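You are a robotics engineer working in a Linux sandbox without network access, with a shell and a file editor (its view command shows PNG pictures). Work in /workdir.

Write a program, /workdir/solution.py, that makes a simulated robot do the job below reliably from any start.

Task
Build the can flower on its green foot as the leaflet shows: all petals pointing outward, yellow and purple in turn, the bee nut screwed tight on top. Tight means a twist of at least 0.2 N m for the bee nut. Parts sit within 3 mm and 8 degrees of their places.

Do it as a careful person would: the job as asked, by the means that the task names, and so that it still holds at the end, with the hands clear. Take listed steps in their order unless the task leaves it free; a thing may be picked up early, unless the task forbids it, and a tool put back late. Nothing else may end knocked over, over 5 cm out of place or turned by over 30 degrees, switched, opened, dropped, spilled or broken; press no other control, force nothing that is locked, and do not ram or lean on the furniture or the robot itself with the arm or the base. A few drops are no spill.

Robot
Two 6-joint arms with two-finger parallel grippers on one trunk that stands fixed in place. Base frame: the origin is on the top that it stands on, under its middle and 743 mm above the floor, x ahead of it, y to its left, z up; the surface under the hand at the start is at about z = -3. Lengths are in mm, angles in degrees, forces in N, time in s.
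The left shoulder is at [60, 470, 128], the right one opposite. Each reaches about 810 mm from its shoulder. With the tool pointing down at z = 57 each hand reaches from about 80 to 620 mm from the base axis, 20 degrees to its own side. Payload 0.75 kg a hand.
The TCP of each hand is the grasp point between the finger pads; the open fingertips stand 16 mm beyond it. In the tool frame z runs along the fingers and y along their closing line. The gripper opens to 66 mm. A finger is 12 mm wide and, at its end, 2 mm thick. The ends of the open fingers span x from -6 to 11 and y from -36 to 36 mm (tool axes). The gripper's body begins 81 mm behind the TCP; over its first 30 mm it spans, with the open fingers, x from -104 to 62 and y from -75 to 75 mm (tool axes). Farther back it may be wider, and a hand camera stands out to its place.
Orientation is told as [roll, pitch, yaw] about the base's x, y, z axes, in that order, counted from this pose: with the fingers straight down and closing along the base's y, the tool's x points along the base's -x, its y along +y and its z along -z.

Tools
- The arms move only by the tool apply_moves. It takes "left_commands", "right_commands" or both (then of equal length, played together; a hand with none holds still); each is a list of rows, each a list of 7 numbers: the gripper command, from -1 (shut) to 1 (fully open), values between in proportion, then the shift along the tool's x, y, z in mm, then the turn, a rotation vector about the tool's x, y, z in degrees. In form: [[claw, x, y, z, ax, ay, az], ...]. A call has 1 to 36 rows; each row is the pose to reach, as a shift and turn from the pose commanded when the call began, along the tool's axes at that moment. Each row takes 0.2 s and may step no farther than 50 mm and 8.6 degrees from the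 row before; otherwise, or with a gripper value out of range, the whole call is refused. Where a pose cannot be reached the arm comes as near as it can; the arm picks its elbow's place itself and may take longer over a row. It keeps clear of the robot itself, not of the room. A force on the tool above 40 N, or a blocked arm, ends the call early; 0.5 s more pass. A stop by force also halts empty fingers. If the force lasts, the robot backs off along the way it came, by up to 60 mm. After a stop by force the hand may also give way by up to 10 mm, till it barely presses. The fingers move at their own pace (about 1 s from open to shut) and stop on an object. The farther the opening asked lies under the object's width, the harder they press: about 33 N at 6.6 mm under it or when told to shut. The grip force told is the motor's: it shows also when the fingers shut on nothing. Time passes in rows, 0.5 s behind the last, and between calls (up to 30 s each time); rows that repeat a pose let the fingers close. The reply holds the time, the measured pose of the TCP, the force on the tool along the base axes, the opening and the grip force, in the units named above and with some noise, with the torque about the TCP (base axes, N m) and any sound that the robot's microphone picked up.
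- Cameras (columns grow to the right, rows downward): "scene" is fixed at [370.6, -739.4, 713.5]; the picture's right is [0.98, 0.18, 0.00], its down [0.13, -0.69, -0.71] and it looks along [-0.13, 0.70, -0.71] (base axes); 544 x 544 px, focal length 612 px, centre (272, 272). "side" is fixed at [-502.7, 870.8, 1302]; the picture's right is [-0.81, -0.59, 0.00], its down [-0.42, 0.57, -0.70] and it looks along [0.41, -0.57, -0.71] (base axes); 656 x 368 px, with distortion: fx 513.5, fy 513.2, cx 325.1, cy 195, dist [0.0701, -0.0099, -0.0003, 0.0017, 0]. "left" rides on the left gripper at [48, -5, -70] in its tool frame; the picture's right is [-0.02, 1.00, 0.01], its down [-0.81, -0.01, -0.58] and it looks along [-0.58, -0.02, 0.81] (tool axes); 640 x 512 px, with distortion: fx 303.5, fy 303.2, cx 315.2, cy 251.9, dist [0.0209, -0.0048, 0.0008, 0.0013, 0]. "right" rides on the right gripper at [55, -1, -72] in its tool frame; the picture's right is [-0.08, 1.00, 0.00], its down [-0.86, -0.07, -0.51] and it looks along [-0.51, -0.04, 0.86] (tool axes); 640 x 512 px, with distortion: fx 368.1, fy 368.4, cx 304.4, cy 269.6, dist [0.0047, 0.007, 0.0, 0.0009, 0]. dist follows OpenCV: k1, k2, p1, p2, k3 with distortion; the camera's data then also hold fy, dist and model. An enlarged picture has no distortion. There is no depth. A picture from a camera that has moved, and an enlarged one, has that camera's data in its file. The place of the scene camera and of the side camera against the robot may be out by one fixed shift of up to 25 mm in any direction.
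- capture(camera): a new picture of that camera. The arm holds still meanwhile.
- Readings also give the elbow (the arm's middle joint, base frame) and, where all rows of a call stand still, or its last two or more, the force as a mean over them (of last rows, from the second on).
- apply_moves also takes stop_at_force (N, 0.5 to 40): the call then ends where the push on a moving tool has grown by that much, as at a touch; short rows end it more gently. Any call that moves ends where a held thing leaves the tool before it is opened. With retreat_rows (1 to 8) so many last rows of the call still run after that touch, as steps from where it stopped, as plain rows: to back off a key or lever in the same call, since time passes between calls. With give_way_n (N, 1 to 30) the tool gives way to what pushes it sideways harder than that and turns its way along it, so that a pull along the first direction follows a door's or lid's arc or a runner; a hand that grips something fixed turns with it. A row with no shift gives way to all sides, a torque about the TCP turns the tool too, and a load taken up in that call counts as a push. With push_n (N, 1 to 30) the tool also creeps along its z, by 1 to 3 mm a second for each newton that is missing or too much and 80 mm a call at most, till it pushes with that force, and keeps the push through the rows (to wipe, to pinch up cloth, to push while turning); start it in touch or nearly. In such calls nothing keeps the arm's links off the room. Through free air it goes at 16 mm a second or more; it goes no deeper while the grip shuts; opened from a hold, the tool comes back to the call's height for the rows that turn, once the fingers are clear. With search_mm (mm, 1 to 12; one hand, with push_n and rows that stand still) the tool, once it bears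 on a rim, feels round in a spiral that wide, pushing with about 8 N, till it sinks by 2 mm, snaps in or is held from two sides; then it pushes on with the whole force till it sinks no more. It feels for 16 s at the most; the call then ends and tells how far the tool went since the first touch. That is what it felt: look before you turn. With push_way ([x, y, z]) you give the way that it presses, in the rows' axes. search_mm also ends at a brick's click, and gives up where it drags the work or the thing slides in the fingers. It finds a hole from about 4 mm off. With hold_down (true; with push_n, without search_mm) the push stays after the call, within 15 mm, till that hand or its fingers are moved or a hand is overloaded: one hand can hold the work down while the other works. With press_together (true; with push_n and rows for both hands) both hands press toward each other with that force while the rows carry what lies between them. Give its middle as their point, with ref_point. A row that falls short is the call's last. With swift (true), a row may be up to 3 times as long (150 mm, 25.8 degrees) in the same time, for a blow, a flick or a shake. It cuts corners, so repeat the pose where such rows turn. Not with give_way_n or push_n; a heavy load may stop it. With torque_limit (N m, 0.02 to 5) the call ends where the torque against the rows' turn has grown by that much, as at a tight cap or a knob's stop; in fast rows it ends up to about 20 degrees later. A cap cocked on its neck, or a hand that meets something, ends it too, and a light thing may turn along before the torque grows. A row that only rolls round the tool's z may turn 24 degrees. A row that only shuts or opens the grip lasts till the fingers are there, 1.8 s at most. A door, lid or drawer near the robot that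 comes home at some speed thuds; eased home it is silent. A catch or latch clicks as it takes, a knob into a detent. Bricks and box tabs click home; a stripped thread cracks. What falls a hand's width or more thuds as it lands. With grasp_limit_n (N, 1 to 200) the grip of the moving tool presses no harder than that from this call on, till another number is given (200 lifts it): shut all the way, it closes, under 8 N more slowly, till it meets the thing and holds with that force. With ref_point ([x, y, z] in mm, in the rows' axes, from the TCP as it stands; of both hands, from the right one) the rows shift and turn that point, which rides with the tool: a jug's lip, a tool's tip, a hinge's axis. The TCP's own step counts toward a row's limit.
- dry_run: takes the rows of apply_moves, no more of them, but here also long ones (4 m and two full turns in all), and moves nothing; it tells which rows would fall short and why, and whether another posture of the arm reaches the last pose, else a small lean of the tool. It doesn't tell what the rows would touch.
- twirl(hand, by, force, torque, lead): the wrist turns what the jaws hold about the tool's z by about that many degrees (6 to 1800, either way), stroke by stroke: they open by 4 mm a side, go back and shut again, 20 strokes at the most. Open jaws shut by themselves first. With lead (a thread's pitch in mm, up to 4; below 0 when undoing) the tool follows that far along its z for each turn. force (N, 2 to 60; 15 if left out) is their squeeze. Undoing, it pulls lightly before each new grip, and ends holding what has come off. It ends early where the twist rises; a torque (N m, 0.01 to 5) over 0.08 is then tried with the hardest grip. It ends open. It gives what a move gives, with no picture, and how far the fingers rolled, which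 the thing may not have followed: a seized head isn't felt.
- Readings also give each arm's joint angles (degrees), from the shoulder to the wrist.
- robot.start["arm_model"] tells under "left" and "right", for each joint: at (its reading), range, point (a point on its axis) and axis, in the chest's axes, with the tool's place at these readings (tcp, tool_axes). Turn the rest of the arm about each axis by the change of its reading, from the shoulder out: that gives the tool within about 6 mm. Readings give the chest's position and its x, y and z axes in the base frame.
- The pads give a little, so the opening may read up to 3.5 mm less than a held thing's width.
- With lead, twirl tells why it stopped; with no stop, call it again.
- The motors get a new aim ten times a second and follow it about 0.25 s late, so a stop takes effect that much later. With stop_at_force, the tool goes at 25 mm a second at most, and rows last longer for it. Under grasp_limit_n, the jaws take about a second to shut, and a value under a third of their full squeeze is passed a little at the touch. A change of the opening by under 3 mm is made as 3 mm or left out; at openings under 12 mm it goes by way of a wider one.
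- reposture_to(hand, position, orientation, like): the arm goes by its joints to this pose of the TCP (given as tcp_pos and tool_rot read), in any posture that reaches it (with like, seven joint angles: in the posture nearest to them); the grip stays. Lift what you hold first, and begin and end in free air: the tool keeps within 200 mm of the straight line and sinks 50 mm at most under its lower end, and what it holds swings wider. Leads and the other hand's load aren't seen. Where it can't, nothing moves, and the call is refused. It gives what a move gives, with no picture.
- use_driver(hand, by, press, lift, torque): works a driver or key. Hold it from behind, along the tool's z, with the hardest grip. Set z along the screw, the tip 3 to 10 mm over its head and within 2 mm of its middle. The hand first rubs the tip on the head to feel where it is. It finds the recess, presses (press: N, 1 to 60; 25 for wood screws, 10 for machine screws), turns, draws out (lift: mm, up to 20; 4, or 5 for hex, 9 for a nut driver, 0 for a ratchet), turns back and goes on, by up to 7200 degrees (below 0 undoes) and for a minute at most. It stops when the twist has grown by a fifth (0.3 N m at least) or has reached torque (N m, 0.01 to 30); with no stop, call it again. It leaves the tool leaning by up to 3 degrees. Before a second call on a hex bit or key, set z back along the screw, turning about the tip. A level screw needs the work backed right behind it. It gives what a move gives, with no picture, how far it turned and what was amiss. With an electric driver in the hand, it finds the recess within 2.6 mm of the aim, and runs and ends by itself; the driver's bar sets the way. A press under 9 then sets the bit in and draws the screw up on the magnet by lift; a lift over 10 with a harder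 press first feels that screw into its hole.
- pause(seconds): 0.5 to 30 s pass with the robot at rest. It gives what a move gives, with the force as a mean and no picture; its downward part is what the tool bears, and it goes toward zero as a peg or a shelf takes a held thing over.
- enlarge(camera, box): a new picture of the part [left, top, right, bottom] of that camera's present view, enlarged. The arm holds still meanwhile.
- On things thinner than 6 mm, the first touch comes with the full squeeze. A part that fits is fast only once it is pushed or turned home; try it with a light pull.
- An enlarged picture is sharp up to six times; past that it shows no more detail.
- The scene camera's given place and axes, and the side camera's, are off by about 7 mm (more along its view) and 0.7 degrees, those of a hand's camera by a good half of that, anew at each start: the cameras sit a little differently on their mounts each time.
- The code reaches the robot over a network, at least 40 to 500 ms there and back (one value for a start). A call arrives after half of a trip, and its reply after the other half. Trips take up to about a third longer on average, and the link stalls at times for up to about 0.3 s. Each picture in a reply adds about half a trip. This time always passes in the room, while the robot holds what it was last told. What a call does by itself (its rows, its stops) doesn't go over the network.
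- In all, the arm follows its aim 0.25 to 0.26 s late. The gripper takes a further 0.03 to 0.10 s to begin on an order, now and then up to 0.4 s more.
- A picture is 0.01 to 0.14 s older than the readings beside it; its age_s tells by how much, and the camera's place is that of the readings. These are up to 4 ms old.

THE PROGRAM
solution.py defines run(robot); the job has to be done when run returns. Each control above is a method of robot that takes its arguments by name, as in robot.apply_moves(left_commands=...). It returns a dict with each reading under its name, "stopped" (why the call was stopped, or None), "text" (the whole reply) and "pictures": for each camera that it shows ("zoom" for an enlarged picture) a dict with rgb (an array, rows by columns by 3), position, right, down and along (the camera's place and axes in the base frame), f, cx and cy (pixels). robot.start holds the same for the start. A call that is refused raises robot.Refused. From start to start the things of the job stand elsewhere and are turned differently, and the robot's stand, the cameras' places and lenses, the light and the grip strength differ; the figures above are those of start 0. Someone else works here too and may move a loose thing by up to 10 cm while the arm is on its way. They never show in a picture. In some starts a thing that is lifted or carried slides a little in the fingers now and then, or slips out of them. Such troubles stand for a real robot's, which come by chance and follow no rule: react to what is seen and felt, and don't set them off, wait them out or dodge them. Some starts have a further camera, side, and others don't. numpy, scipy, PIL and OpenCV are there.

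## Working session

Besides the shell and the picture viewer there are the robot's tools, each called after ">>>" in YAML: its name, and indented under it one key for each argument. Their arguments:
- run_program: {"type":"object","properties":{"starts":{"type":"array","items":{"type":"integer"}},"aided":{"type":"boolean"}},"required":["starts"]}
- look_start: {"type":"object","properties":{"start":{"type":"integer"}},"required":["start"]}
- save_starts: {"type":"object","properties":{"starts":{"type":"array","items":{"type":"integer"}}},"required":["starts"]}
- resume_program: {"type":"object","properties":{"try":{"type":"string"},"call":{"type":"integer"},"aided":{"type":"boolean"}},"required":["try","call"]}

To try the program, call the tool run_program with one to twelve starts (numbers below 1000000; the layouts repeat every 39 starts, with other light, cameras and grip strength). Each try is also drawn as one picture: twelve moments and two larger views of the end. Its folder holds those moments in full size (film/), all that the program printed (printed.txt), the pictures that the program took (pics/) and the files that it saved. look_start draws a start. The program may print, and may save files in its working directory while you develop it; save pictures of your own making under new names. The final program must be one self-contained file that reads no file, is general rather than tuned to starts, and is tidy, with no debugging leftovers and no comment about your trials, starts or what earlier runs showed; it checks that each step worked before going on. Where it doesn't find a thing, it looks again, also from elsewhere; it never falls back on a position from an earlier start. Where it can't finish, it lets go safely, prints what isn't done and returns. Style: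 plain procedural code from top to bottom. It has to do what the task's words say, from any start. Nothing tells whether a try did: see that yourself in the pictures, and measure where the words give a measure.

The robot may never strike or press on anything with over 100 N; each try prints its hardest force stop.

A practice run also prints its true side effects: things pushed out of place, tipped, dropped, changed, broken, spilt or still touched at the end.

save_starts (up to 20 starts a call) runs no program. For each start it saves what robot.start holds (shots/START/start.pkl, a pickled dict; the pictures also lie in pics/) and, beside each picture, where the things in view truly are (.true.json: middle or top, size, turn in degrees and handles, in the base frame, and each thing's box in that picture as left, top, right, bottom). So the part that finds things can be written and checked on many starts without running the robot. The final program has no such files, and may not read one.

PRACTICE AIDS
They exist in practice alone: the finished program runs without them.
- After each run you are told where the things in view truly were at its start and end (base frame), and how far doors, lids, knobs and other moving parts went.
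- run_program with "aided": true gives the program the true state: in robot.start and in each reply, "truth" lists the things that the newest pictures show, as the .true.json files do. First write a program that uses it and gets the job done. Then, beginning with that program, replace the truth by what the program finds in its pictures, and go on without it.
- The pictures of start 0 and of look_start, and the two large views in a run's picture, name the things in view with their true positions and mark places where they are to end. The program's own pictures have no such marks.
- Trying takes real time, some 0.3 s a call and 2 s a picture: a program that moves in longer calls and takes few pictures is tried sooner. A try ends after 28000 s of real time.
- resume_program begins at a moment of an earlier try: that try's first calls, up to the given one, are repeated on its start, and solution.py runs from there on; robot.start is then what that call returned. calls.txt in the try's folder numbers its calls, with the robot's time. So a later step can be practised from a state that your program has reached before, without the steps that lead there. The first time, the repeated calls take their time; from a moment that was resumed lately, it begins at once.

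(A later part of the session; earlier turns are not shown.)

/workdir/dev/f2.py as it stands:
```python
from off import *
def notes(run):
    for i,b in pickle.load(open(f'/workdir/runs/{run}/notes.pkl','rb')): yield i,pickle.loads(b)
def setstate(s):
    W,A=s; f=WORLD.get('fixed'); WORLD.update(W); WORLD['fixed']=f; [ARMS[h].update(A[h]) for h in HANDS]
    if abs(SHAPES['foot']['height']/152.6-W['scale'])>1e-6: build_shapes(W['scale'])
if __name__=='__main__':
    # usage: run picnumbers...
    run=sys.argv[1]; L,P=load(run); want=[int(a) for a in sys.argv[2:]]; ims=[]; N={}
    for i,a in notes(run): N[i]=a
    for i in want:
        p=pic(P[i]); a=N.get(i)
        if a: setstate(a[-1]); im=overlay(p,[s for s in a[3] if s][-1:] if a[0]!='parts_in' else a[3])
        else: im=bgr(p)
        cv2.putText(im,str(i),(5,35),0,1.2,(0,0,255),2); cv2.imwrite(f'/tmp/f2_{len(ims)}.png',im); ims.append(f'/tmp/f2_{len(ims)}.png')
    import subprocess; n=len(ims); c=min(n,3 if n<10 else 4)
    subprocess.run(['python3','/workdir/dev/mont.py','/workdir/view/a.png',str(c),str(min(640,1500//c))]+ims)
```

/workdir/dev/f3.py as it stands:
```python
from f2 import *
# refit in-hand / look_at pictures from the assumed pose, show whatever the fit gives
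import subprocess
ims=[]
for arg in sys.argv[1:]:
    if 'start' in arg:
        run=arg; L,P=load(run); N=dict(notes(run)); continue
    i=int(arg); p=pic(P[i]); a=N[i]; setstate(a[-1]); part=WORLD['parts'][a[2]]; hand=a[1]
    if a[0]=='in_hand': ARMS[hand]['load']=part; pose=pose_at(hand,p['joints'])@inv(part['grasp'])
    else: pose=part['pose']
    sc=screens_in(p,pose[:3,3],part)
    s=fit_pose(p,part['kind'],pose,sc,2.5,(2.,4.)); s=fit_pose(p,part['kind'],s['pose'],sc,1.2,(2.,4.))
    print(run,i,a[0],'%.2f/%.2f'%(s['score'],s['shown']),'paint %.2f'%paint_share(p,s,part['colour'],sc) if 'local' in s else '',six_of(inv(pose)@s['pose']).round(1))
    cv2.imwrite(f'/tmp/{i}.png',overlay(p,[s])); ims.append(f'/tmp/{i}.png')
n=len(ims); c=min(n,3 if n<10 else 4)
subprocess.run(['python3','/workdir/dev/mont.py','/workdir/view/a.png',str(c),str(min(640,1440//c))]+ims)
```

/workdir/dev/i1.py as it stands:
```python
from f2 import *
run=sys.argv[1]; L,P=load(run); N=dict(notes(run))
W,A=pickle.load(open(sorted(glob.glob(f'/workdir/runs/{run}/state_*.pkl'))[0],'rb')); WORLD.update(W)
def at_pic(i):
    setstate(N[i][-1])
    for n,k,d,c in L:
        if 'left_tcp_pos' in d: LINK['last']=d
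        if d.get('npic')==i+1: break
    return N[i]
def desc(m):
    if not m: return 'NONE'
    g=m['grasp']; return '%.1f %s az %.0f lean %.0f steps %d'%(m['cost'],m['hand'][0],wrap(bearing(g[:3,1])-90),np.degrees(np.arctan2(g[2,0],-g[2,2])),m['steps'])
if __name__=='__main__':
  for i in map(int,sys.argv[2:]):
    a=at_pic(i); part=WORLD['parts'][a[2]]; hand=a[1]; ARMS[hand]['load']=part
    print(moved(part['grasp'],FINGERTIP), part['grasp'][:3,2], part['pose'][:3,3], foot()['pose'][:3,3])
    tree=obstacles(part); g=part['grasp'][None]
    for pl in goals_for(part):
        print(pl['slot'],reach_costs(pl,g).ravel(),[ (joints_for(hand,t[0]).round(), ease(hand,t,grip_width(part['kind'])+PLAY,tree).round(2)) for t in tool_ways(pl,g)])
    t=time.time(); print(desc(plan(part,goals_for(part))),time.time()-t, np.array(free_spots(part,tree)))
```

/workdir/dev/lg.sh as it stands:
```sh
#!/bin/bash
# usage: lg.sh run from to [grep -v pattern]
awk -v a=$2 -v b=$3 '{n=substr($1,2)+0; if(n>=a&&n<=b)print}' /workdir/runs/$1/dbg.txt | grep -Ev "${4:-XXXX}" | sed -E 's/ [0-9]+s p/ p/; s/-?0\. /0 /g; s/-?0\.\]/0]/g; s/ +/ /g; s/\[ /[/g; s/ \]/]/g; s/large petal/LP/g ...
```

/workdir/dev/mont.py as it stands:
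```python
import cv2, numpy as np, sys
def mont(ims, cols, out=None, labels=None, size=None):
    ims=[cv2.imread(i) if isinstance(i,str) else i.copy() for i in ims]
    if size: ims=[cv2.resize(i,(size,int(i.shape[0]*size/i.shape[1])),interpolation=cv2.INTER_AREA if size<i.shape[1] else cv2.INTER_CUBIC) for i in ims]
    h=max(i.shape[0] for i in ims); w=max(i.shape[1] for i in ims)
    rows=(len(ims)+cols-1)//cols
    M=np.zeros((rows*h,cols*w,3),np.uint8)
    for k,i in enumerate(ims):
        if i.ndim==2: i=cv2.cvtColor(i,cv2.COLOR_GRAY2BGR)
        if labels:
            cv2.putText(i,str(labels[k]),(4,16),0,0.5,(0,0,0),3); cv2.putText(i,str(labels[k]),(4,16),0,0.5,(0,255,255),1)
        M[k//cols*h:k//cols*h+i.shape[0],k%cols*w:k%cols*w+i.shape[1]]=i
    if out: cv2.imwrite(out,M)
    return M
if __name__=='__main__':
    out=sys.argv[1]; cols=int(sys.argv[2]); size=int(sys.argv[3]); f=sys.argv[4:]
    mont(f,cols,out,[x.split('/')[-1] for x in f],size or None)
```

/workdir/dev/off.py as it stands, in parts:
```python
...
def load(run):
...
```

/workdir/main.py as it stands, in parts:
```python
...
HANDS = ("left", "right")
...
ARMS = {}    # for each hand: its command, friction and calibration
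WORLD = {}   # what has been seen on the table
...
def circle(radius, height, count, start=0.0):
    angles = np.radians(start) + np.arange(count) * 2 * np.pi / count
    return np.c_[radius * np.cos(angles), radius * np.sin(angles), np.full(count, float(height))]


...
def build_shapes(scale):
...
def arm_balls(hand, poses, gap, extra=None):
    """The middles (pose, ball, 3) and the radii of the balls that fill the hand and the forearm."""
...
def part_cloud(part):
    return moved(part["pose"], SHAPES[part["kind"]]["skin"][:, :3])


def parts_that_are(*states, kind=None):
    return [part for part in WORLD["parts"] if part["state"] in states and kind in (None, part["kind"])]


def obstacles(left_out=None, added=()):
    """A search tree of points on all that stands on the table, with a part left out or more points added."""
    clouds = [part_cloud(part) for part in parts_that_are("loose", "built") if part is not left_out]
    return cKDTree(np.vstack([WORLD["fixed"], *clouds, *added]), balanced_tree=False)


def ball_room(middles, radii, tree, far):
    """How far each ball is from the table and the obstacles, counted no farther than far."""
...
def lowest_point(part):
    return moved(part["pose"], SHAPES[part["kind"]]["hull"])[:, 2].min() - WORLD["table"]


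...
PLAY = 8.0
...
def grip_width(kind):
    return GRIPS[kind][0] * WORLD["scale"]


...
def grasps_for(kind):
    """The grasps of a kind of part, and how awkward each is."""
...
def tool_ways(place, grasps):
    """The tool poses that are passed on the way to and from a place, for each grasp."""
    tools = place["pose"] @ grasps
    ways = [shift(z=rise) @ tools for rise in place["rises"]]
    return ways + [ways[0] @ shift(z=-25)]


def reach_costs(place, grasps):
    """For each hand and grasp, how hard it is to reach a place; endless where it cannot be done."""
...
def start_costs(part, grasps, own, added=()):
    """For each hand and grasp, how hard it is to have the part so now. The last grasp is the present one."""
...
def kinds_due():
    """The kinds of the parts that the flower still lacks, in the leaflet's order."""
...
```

View /workdir/view/a.png

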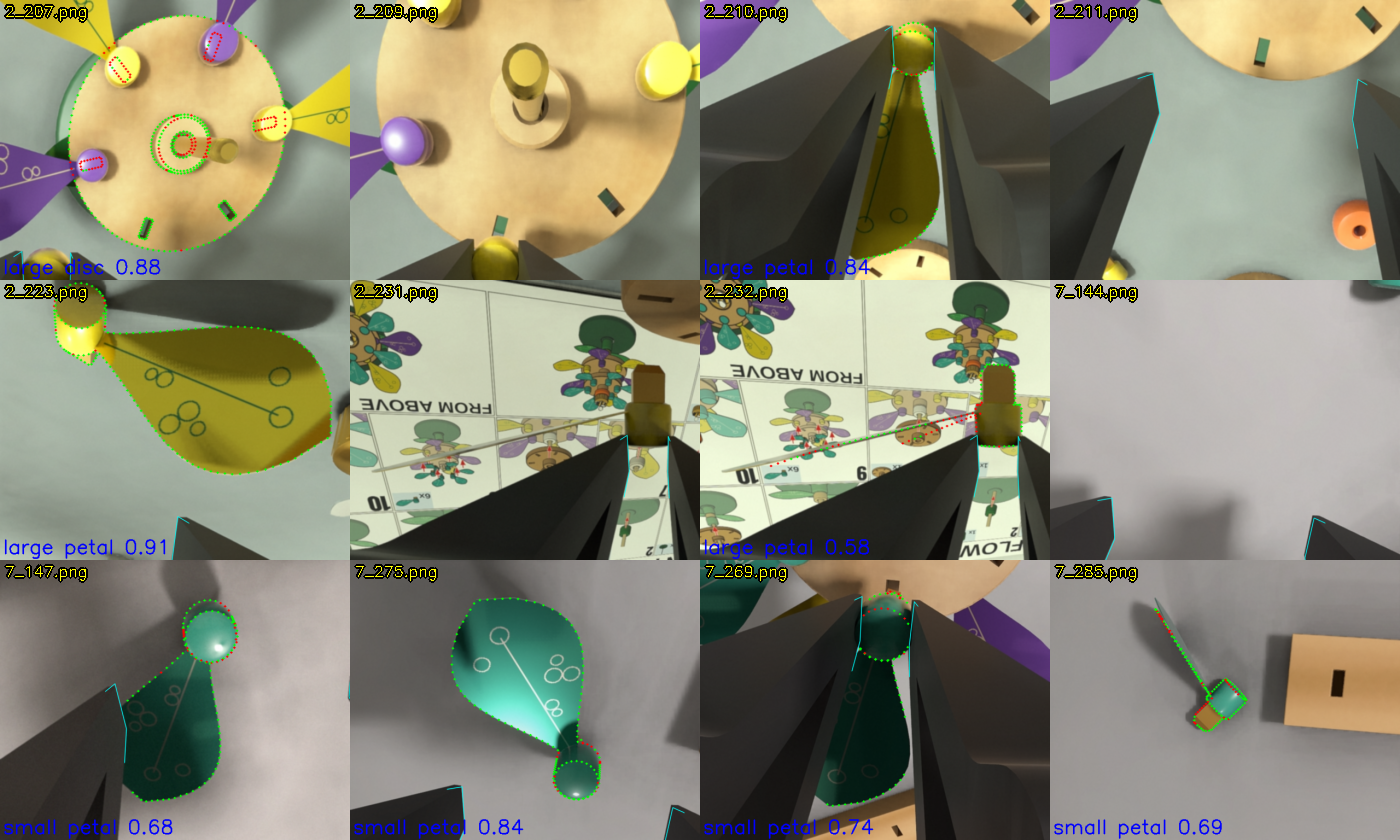

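```bash
cd /workdir && export OMP_NUM_THREADS=1 && cat src/55_map.py | sed -n 1,200p | grep -n "^def \|^    \"\"\"" ; cat > dev/i3.py <<'E'
from i1 import *
def last_state(run):
    f=sorted(glob.glob(f'/workdir/runs/{run}/state_*.pkl'),key=lambda f:int(f.split('_')[-1][:-4]))[-1]
    W,A=pickle.load(open(f,'rb')); WORLD.update(W); ARMS.update(A); build_shapes(W['scale'])
def drawmap(f):
    im=np.full((800,1300,3),255,np.uint8)
    def px(P): return np.c_[700-P[:,1],720-P[:,0]].astype(int)
    F=WORLD['fixed']; F=F[np.argsort(F[:,2])]
    for u,z in zip(px(F),F[:,2]): cv2.circle(im,tuple(u),2,(int(max(0,200-3*z)),)*2+(int(min(255,max(z,200-3*z))),),-1)
    for p in parts_that_are('loose','built'):
        for u in px(part_cloud(p)): cv2.circle(im,tuple(u),1,(200,100,0),-1)
    cv2.imwrite(f,im)
if __name__=='__main__':
    last_state(run); kind=kinds_due()[0]; G,own=grasps_for(kind); drawmap('/tmp/map%s.png'%run.split('start')[1])
    for p in parts_that_are('loose',kind=kind):
        pl=dict(pose=p['pose'],rises=(max(.3-lowest_point(p),0),16.),cost=0.); c=reach_costs(pl,G)
        print(p['pose'][:3,3],p['pose'][:3,2],lowest_point(p),np.isfinite(c).sum(1),start_costs(p,G,own).min())
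        tree=obstacles(p); R=[]
        for h,i in zip(*np.where(np.isfinite(c))):
            t=tool_ways(pl,G[i:i+1])[0]; m,r=arm_balls(HANDS[h],t,grip_width(kind)+PLAY); e=ball_room(m,r,tree,12.)[0]/np.minimum(1.2+.35*r,6)
            R.append((e.min(),desc(dict(cost=own[i],hand=HANDS[h],grasp=G[i],steps=0)),m[0,e.argmin()].round(),r[e.argmin()].round(1)))
        for r in sorted(R,key=lambda r:-r[0])[:3]: print('   ',round(r[0],2),*r[1:])
E
python3 dev/i3.py 037_start2; python3 dev/i3.py 037_start7; python3 dev/mont.py view/a.png 2 750 /tmp/map2.png /tmp/map7.png
```

```text
9:def rack_mask(picture):
10:    """The pixels of the low wooden racks."""
20:def on_grid(picture, mask, level):
21:    """Which cells of the map, at this height, a mask of the picture covers."""
29:def map_table(pictures):
30:    """Maps how high things may stand: no higher than where a wide picture looks through to the table."""
54:def height_cloud(heights):
55:    """Points on the tops and the walls of what is mapped."""
[ 399.83 -102.72    4.95] [ 0.98  0.22 -0.01] 0.6077219515648122 [ 3 26] inf
    -0.26 11.8 r az 75 lean 65 steps 0 [497. -91.  68.] 19.0
    -0.99 9.1 r az 90 lean 65 steps 0 [ 499. -107.   64.] 19.0
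    -1.7 2.0 r az -90 lean -135 steps 0 [ 393. -113.   -3.] 1.3
[525.04 271.11   0.44] [-0.3  -0.95  0.01] -1.5917170804773457 [82  0] inf
    -0.95 9.9 l az 60 lean 54 steps 0 [506. 260.  10.] 4.0
    -0.95 9.9 l az -120 lean -54 steps 0 [506. 260.  10.] 4.0
    -1.08 13.3 l az 60 lean 65 steps 0 [504. 254.   9.] 4.0
[472.4  -55.     3.82] [-0.78 -0.62 -0.01] 1.6816918999530799 [ 11 116] inf
    0.31 9.2 r az -90 lean 65 steps 0 [468. -71.  -2.] 1.3
    0.19 9.2 r az 90 lean -65 steps 0 [393. -76. 106.] 21.0
    0.08 16.1 r az -90 lean 78 steps 0 [538. -58. 145.] 44.0
```

View /workdir/view/a.png

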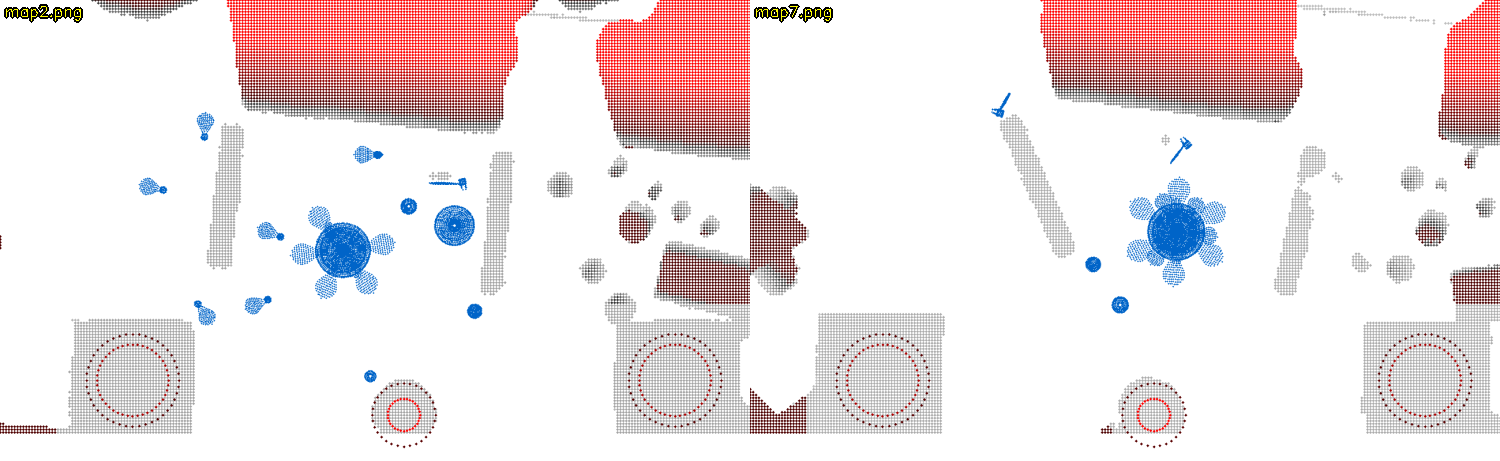

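```bash
cd /workdir && export OMP_NUM_THREADS=1 && (dev/lg.sh 037_start0 214 256 'MOVE|settle'; echo; dev/lg.sh 037_start0 310 346 'settle';  echo; dev/lg.sh 037_start0 405 413 'settle|dip'; echo; dev/lg.sh 037_start0 742 763 'settle|dip'; echo; dev/lg.sh 037_start3 920 928 'settle|SCREW|STEP'; echo; dev/lg.sh 037_start4 846 880 'settle|STEP-SETBACK st';  echo; grep -h "settle the arm" runs/037*/dbg.txt | sed 's/ \+/ /g') | cut -c1-115; python3 dev/f3.py 037_start0 169 171 189 305 306 037_start2 162
```

```text
[214 p167] in_hand T [0.75/0.76, 0.75/0.76] gap 14.3 [0.5 -0.2 -0.2] [-0.1 0.1 0.2]
[216 p168] look_at foot T [0.96/0.90] [-2.2 0.9 1.] [0 0 0]
[218 p169] in_hand T [0.75/0.76, 0.75/0.76] gap 14.3 [0 0 0.3] [-0.3 0 0.1]
[225 p169] dip push 13.7 [-0.3 1. 4.7]
[226 p169] dip push 6.2 [-0.3 1. 6.2]
[227 p169] STEP-SETBACK the leaves did not go in
[229 p170] look_at foot T [0.87/0.90] [-0.4 -0.2 -0.2] [0 0 0]
[231 p171] in_hand T [0.71/0.76, 0.72/0.76] gap 14.3 [0 0 -0.1] [0.1 0.2 0]
[235 p171] dip push 10.6 [0 -0.1 4.6]
[236 p171] dip push 6.1 [-0.1 -0.1 6.]
[237 p171] STEP-SETBACK the leaves did not go in
[239 p172] look_at foot T [0.90/0.90] [-0.7 -0.3 0] [0 0 0]
[241 p173] in_hand T [0.73/0.76, 0.73/0.76] gap 14.3 [0.1 0 0] [0.2 0.4 -0.1]
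[243 p173] dip push 11.6 [0.6 -0.3 3.6]
[244 p173] dip push 5.1 [0.7 -0.2 5.1]
[245 p173] STEP-SETBACK the leaves did not go in
[247 p174] look_at foot T [0.94/0.89] [-0.4 -1. -0.4] [0 0 0]
[249 p175] in_hand T [0.74/0.76, 0.78/0.76] gap 14.3 [0 0 -0.1] [0 0.4 -0.1]
[251 p175] dip push 12.2 [-0.4 0.6 3.9]
[252 p175] dip push 5.4 [0.1 0.7 2.6]
[253 p175] push [0.1 0.5 1.3] [0.1, 0.4, 4.2]

[313 p186] look_at large disc T [0.93/0.90] [0.1 -0.1 -0.1] [-0.2 0 0]
[313 p186] MOVE LP yellow loose [231. -378. 8.] tilt 175 15.9 r az -90 lean -138 steps 2 
[315 p187] look_at LP False [None, None, None] [0 0 0] [0 0 0]
[317 p188] look_at LP T [0.93/0.94] [0.3 1.8 -1.8] [0.2 -0.2 -0.3]
[321 p188] dip 3.4 [0.4 0.6 -0.1]
[324 p189] in_hand False [None, None] gap 6.5 [0 0 0] [0 0 0]
[324 p189] STEP-SETBACK the LP is not held well
[324 p189] MOVE LP yellow held [231. -376. 7.] tilt 175 13.9 r az -90 lean -138 steps 2 
[326 p190] in_hand False [None, None] gap 6.5 [0 0 0] [0 0 0]
[328 p190] dip push 5.7 [-0.2 -0.3 0.5]
[330 p190] MOVE LP yellow loose [234. -190 7.] tilt 90 4.4 l az 45 lean 45 steps 1 4
[333 p191] look_at LP T [None, 0.81/1.00, 0.83/1.00] [-0.2 -0.2 -6.4] [-1. -3.1 0.2]
[339 p191] dip 5.3 [-0.2 -0.7 5.3]
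[340 p191] dip 5.3 [-0.2 -0.7 5.3]
[341 p191] dip 5.3 [0 -0.8 5.3]
[342 p191] dip 5.3 [0 -1.1 5.2]
[344 p191] STEP-SETBACK the LP is not held well
[346 p191] NOTE_SLIP left the LP has slipped out of the fingers calls 2
[346 p191] STEP-SETBACK the LP has slipped out of the fingers

[411 p212] in_hand T [0.93/0.75] gap 10.2 [0.2 -0.1 0.3] [-1.8 0.2 0.3]
[411 p212] MOVE LP purple held [120 -111. 6.] tilt 22 0.2 r az -179 lean 16 steps 1 2
[411 p212] STEP-SETBACK there is no free way
[411 p212] MOVE LP purple held [120 -111. 6.] tilt 22 2.7 r az -179 lean 16 steps 1 2
[411 p212] STEP-SETBACK there is no free way
[411 p212] MOVE LP purple held [120 -111. 6.] tilt 22 3.4 r az -179 lean 16 steps 1 0
[413 p213] look_at large disc T [0.89/0.81] [-3.3 -0.9 0.7] [-0.2 0.1 0.6]

[742 p300] in_hand T [0.97/0.47] gap 10.2 [-0.1 0 0.1] [-0.2 0 0.1]
[746 p301] look_at SP T [0.88/0.95] [0.5 -0.8 0.6] [-0.3 -0.2 0]
[746 p301] MOVE SP teal loose [375. 307. 4.] tilt 0 0.0 l az -180 lean -0 steps 1 5
[748 p302] look_at SP T [0.86/1.00] [-0.2 -0.3 -0.8] [0 -0.1 0.1]
[755 p303] in_hand T [0.94/0.71] gap 10.2 [-0.2 0.2 -0.1] [0.6 -0.2 0.5]
[755 p303] MOVE SP teal held [374. 306. 3.] tilt 0 0.0 l az -179 lean 0 steps 1 5
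[757 p304] look_at small disc T [0.88/0.59] [0.5 0 -0.1] [0 0 -0.6]
[759 p305] in_hand False [None, None] gap 9.9 [0 0 0] [0 0 0]
[761 p306] in_hand False [None, None] gap 9.9 [0 0 0] [0 0 0]
[763 p307] in_hand False [None, None] gap 9.9 [0 0 0] [0 0 0]
[763 p307] STEP-SETBACK the SP is not seen in the hand
[763 p307] MOVE SP teal held [374. 306. 3.] tilt 0 2.5 l az -179 lean 0 steps 1 5

[923 p378] dip push 4.0 [0.1 0 4.]
[924 p378] screw 0 T 0.13 [0 0 -0.5] Fz 10.9 gap 17.5 rise 1.0
[925 p378] screw 0 T 0.13 [0 -0.1 -2.2] Fz 14.3 gap 17.0 rise 1.0
[926 p378] STOPPED apply_moves stopped in row 2 (left hand): the force on the tool passed its limit at 40 N (the re
[926 p378] screw 0 T stopped in row 2 (left hand): the force on the tool passed its limit at 40 N (the readings are

[847 p316] dip 4.5 [0.4 -0.1 -0.6]
[850 p317] in_hand T [0.68/0.73, 0.84/0.87] gap 24.0 [-0.4 0.1 -1.9] [-0.4 -5.3 -0.2]
[850 p317] MOVE bee brass held [58. 86. -8.] tilt 0 7.9 l az 30 lean 21 steps 2 
[852 p318] in_hand T [None, 0.72/0.93] gap 24.0 [2.6 0 -6.9] [1.2 7.3 0.5]
[855 p318] STOPPED apply_moves stopped in row 5 (left hand): the force on the tool passed its limit at 40 N (the re
[855 p318] dip push 8.2 [1.5 -5.4 6.8]
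[855 p318] STEP-SETBACK there is no way to get a bee to its place
[857 p319] in_hand T [0.62/0.87, 0.78/0.76] gap 24.0 [-1.4 -0.1 4.7] [-1.1 -0.7 -0.3]
[859 p319] dip push 5.7 [-0.4 -1.9 -0.7]
[861 p319] SET_ASIDE left None calls 6
[861 p319] MOVE bee brass loose [108. 75. -4.] tilt 14 7.2 r az 45 lean 8 steps 2 
[864 p320] look_at bee T [0.62/1.00, 0.64/1.00, 0.80/1.00] [-1.2 -1.5 -6.4] [-6.1 12.7 0]
[875 p320] dip 4.6 [-0.3 -0.9 0.5]
[878 p321] in_hand T [0.78/0.67] gap 24.0 [-0.4 0.1 -1.3] [0.3 -0.9 0.1]
[878 p321] MOVE bee brass held [107. 74. -10] tilt 0 7.1 r az 45 lean 9 steps 2 
[878 p321] STEP-SETBACK there is no free way
[878 p321] MOVE bee brass held [107. 74. -10] tilt 0 9.6 r az 45 lean 9 steps 2 
[878 p321] STEP-SETBACK there is no free way
[878 p321] MOVE bee brass held [107. 74. -10] tilt 0 10.0 r az 45 lean 9 steps 2 
[880 p322] in_hand T [0.76/0.66] gap 24.0 [-0.2 -0.1 0.9] [0.3 0.5 0.1]

[739 863s p335] settle the arm does not settle 10 [-0.1 -0.6 -0.5] [-0.5 1.2 -0.8]
[350 318s p191] settle the arm does not settle 10 [-1.1 0.1 -1. ] [ 0.1 -0.3 -0.5]
[466 462s p220] settle the arm does not settle 10 [ 0.5 -0.8 -4.2] [1.1 0.2 0.9]
[574 671s p245] settle the arm does not settle 10 [-0.9 -1.1 -0.8] [-0.5 -0.9 -1.5]
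037_start0 169 in_hand 0.75/0.76 paint 0.75 [ 0.   0.  -0.3  0.3 -0.  -0. ]
037_start0 171 in_hand 0.71/0.76 paint 0.73 [ 0.  -0.   0.1 -0.1  0.2  0. ]
037_start0 189 in_hand 0.92/0.34 paint 0.25 [-0.1 -0.2  0.4  0.   0.3 -0. ]
037_start0 305 in_hand 0.43/0.72 paint 0.54 [-0.2 -0.1 -0.7 -0.4  1.3  0.5]
037_start0 306 in_hand 0.45/0.72 paint 0.56 [ 0.1 -0.3 -0.3 -1.5  0.7  1.1]
037_start2 162 in_hand 0.77/0.73 paint 0.84 [-0.   0.   0.1  0.2 -0.1 -0. ]
```

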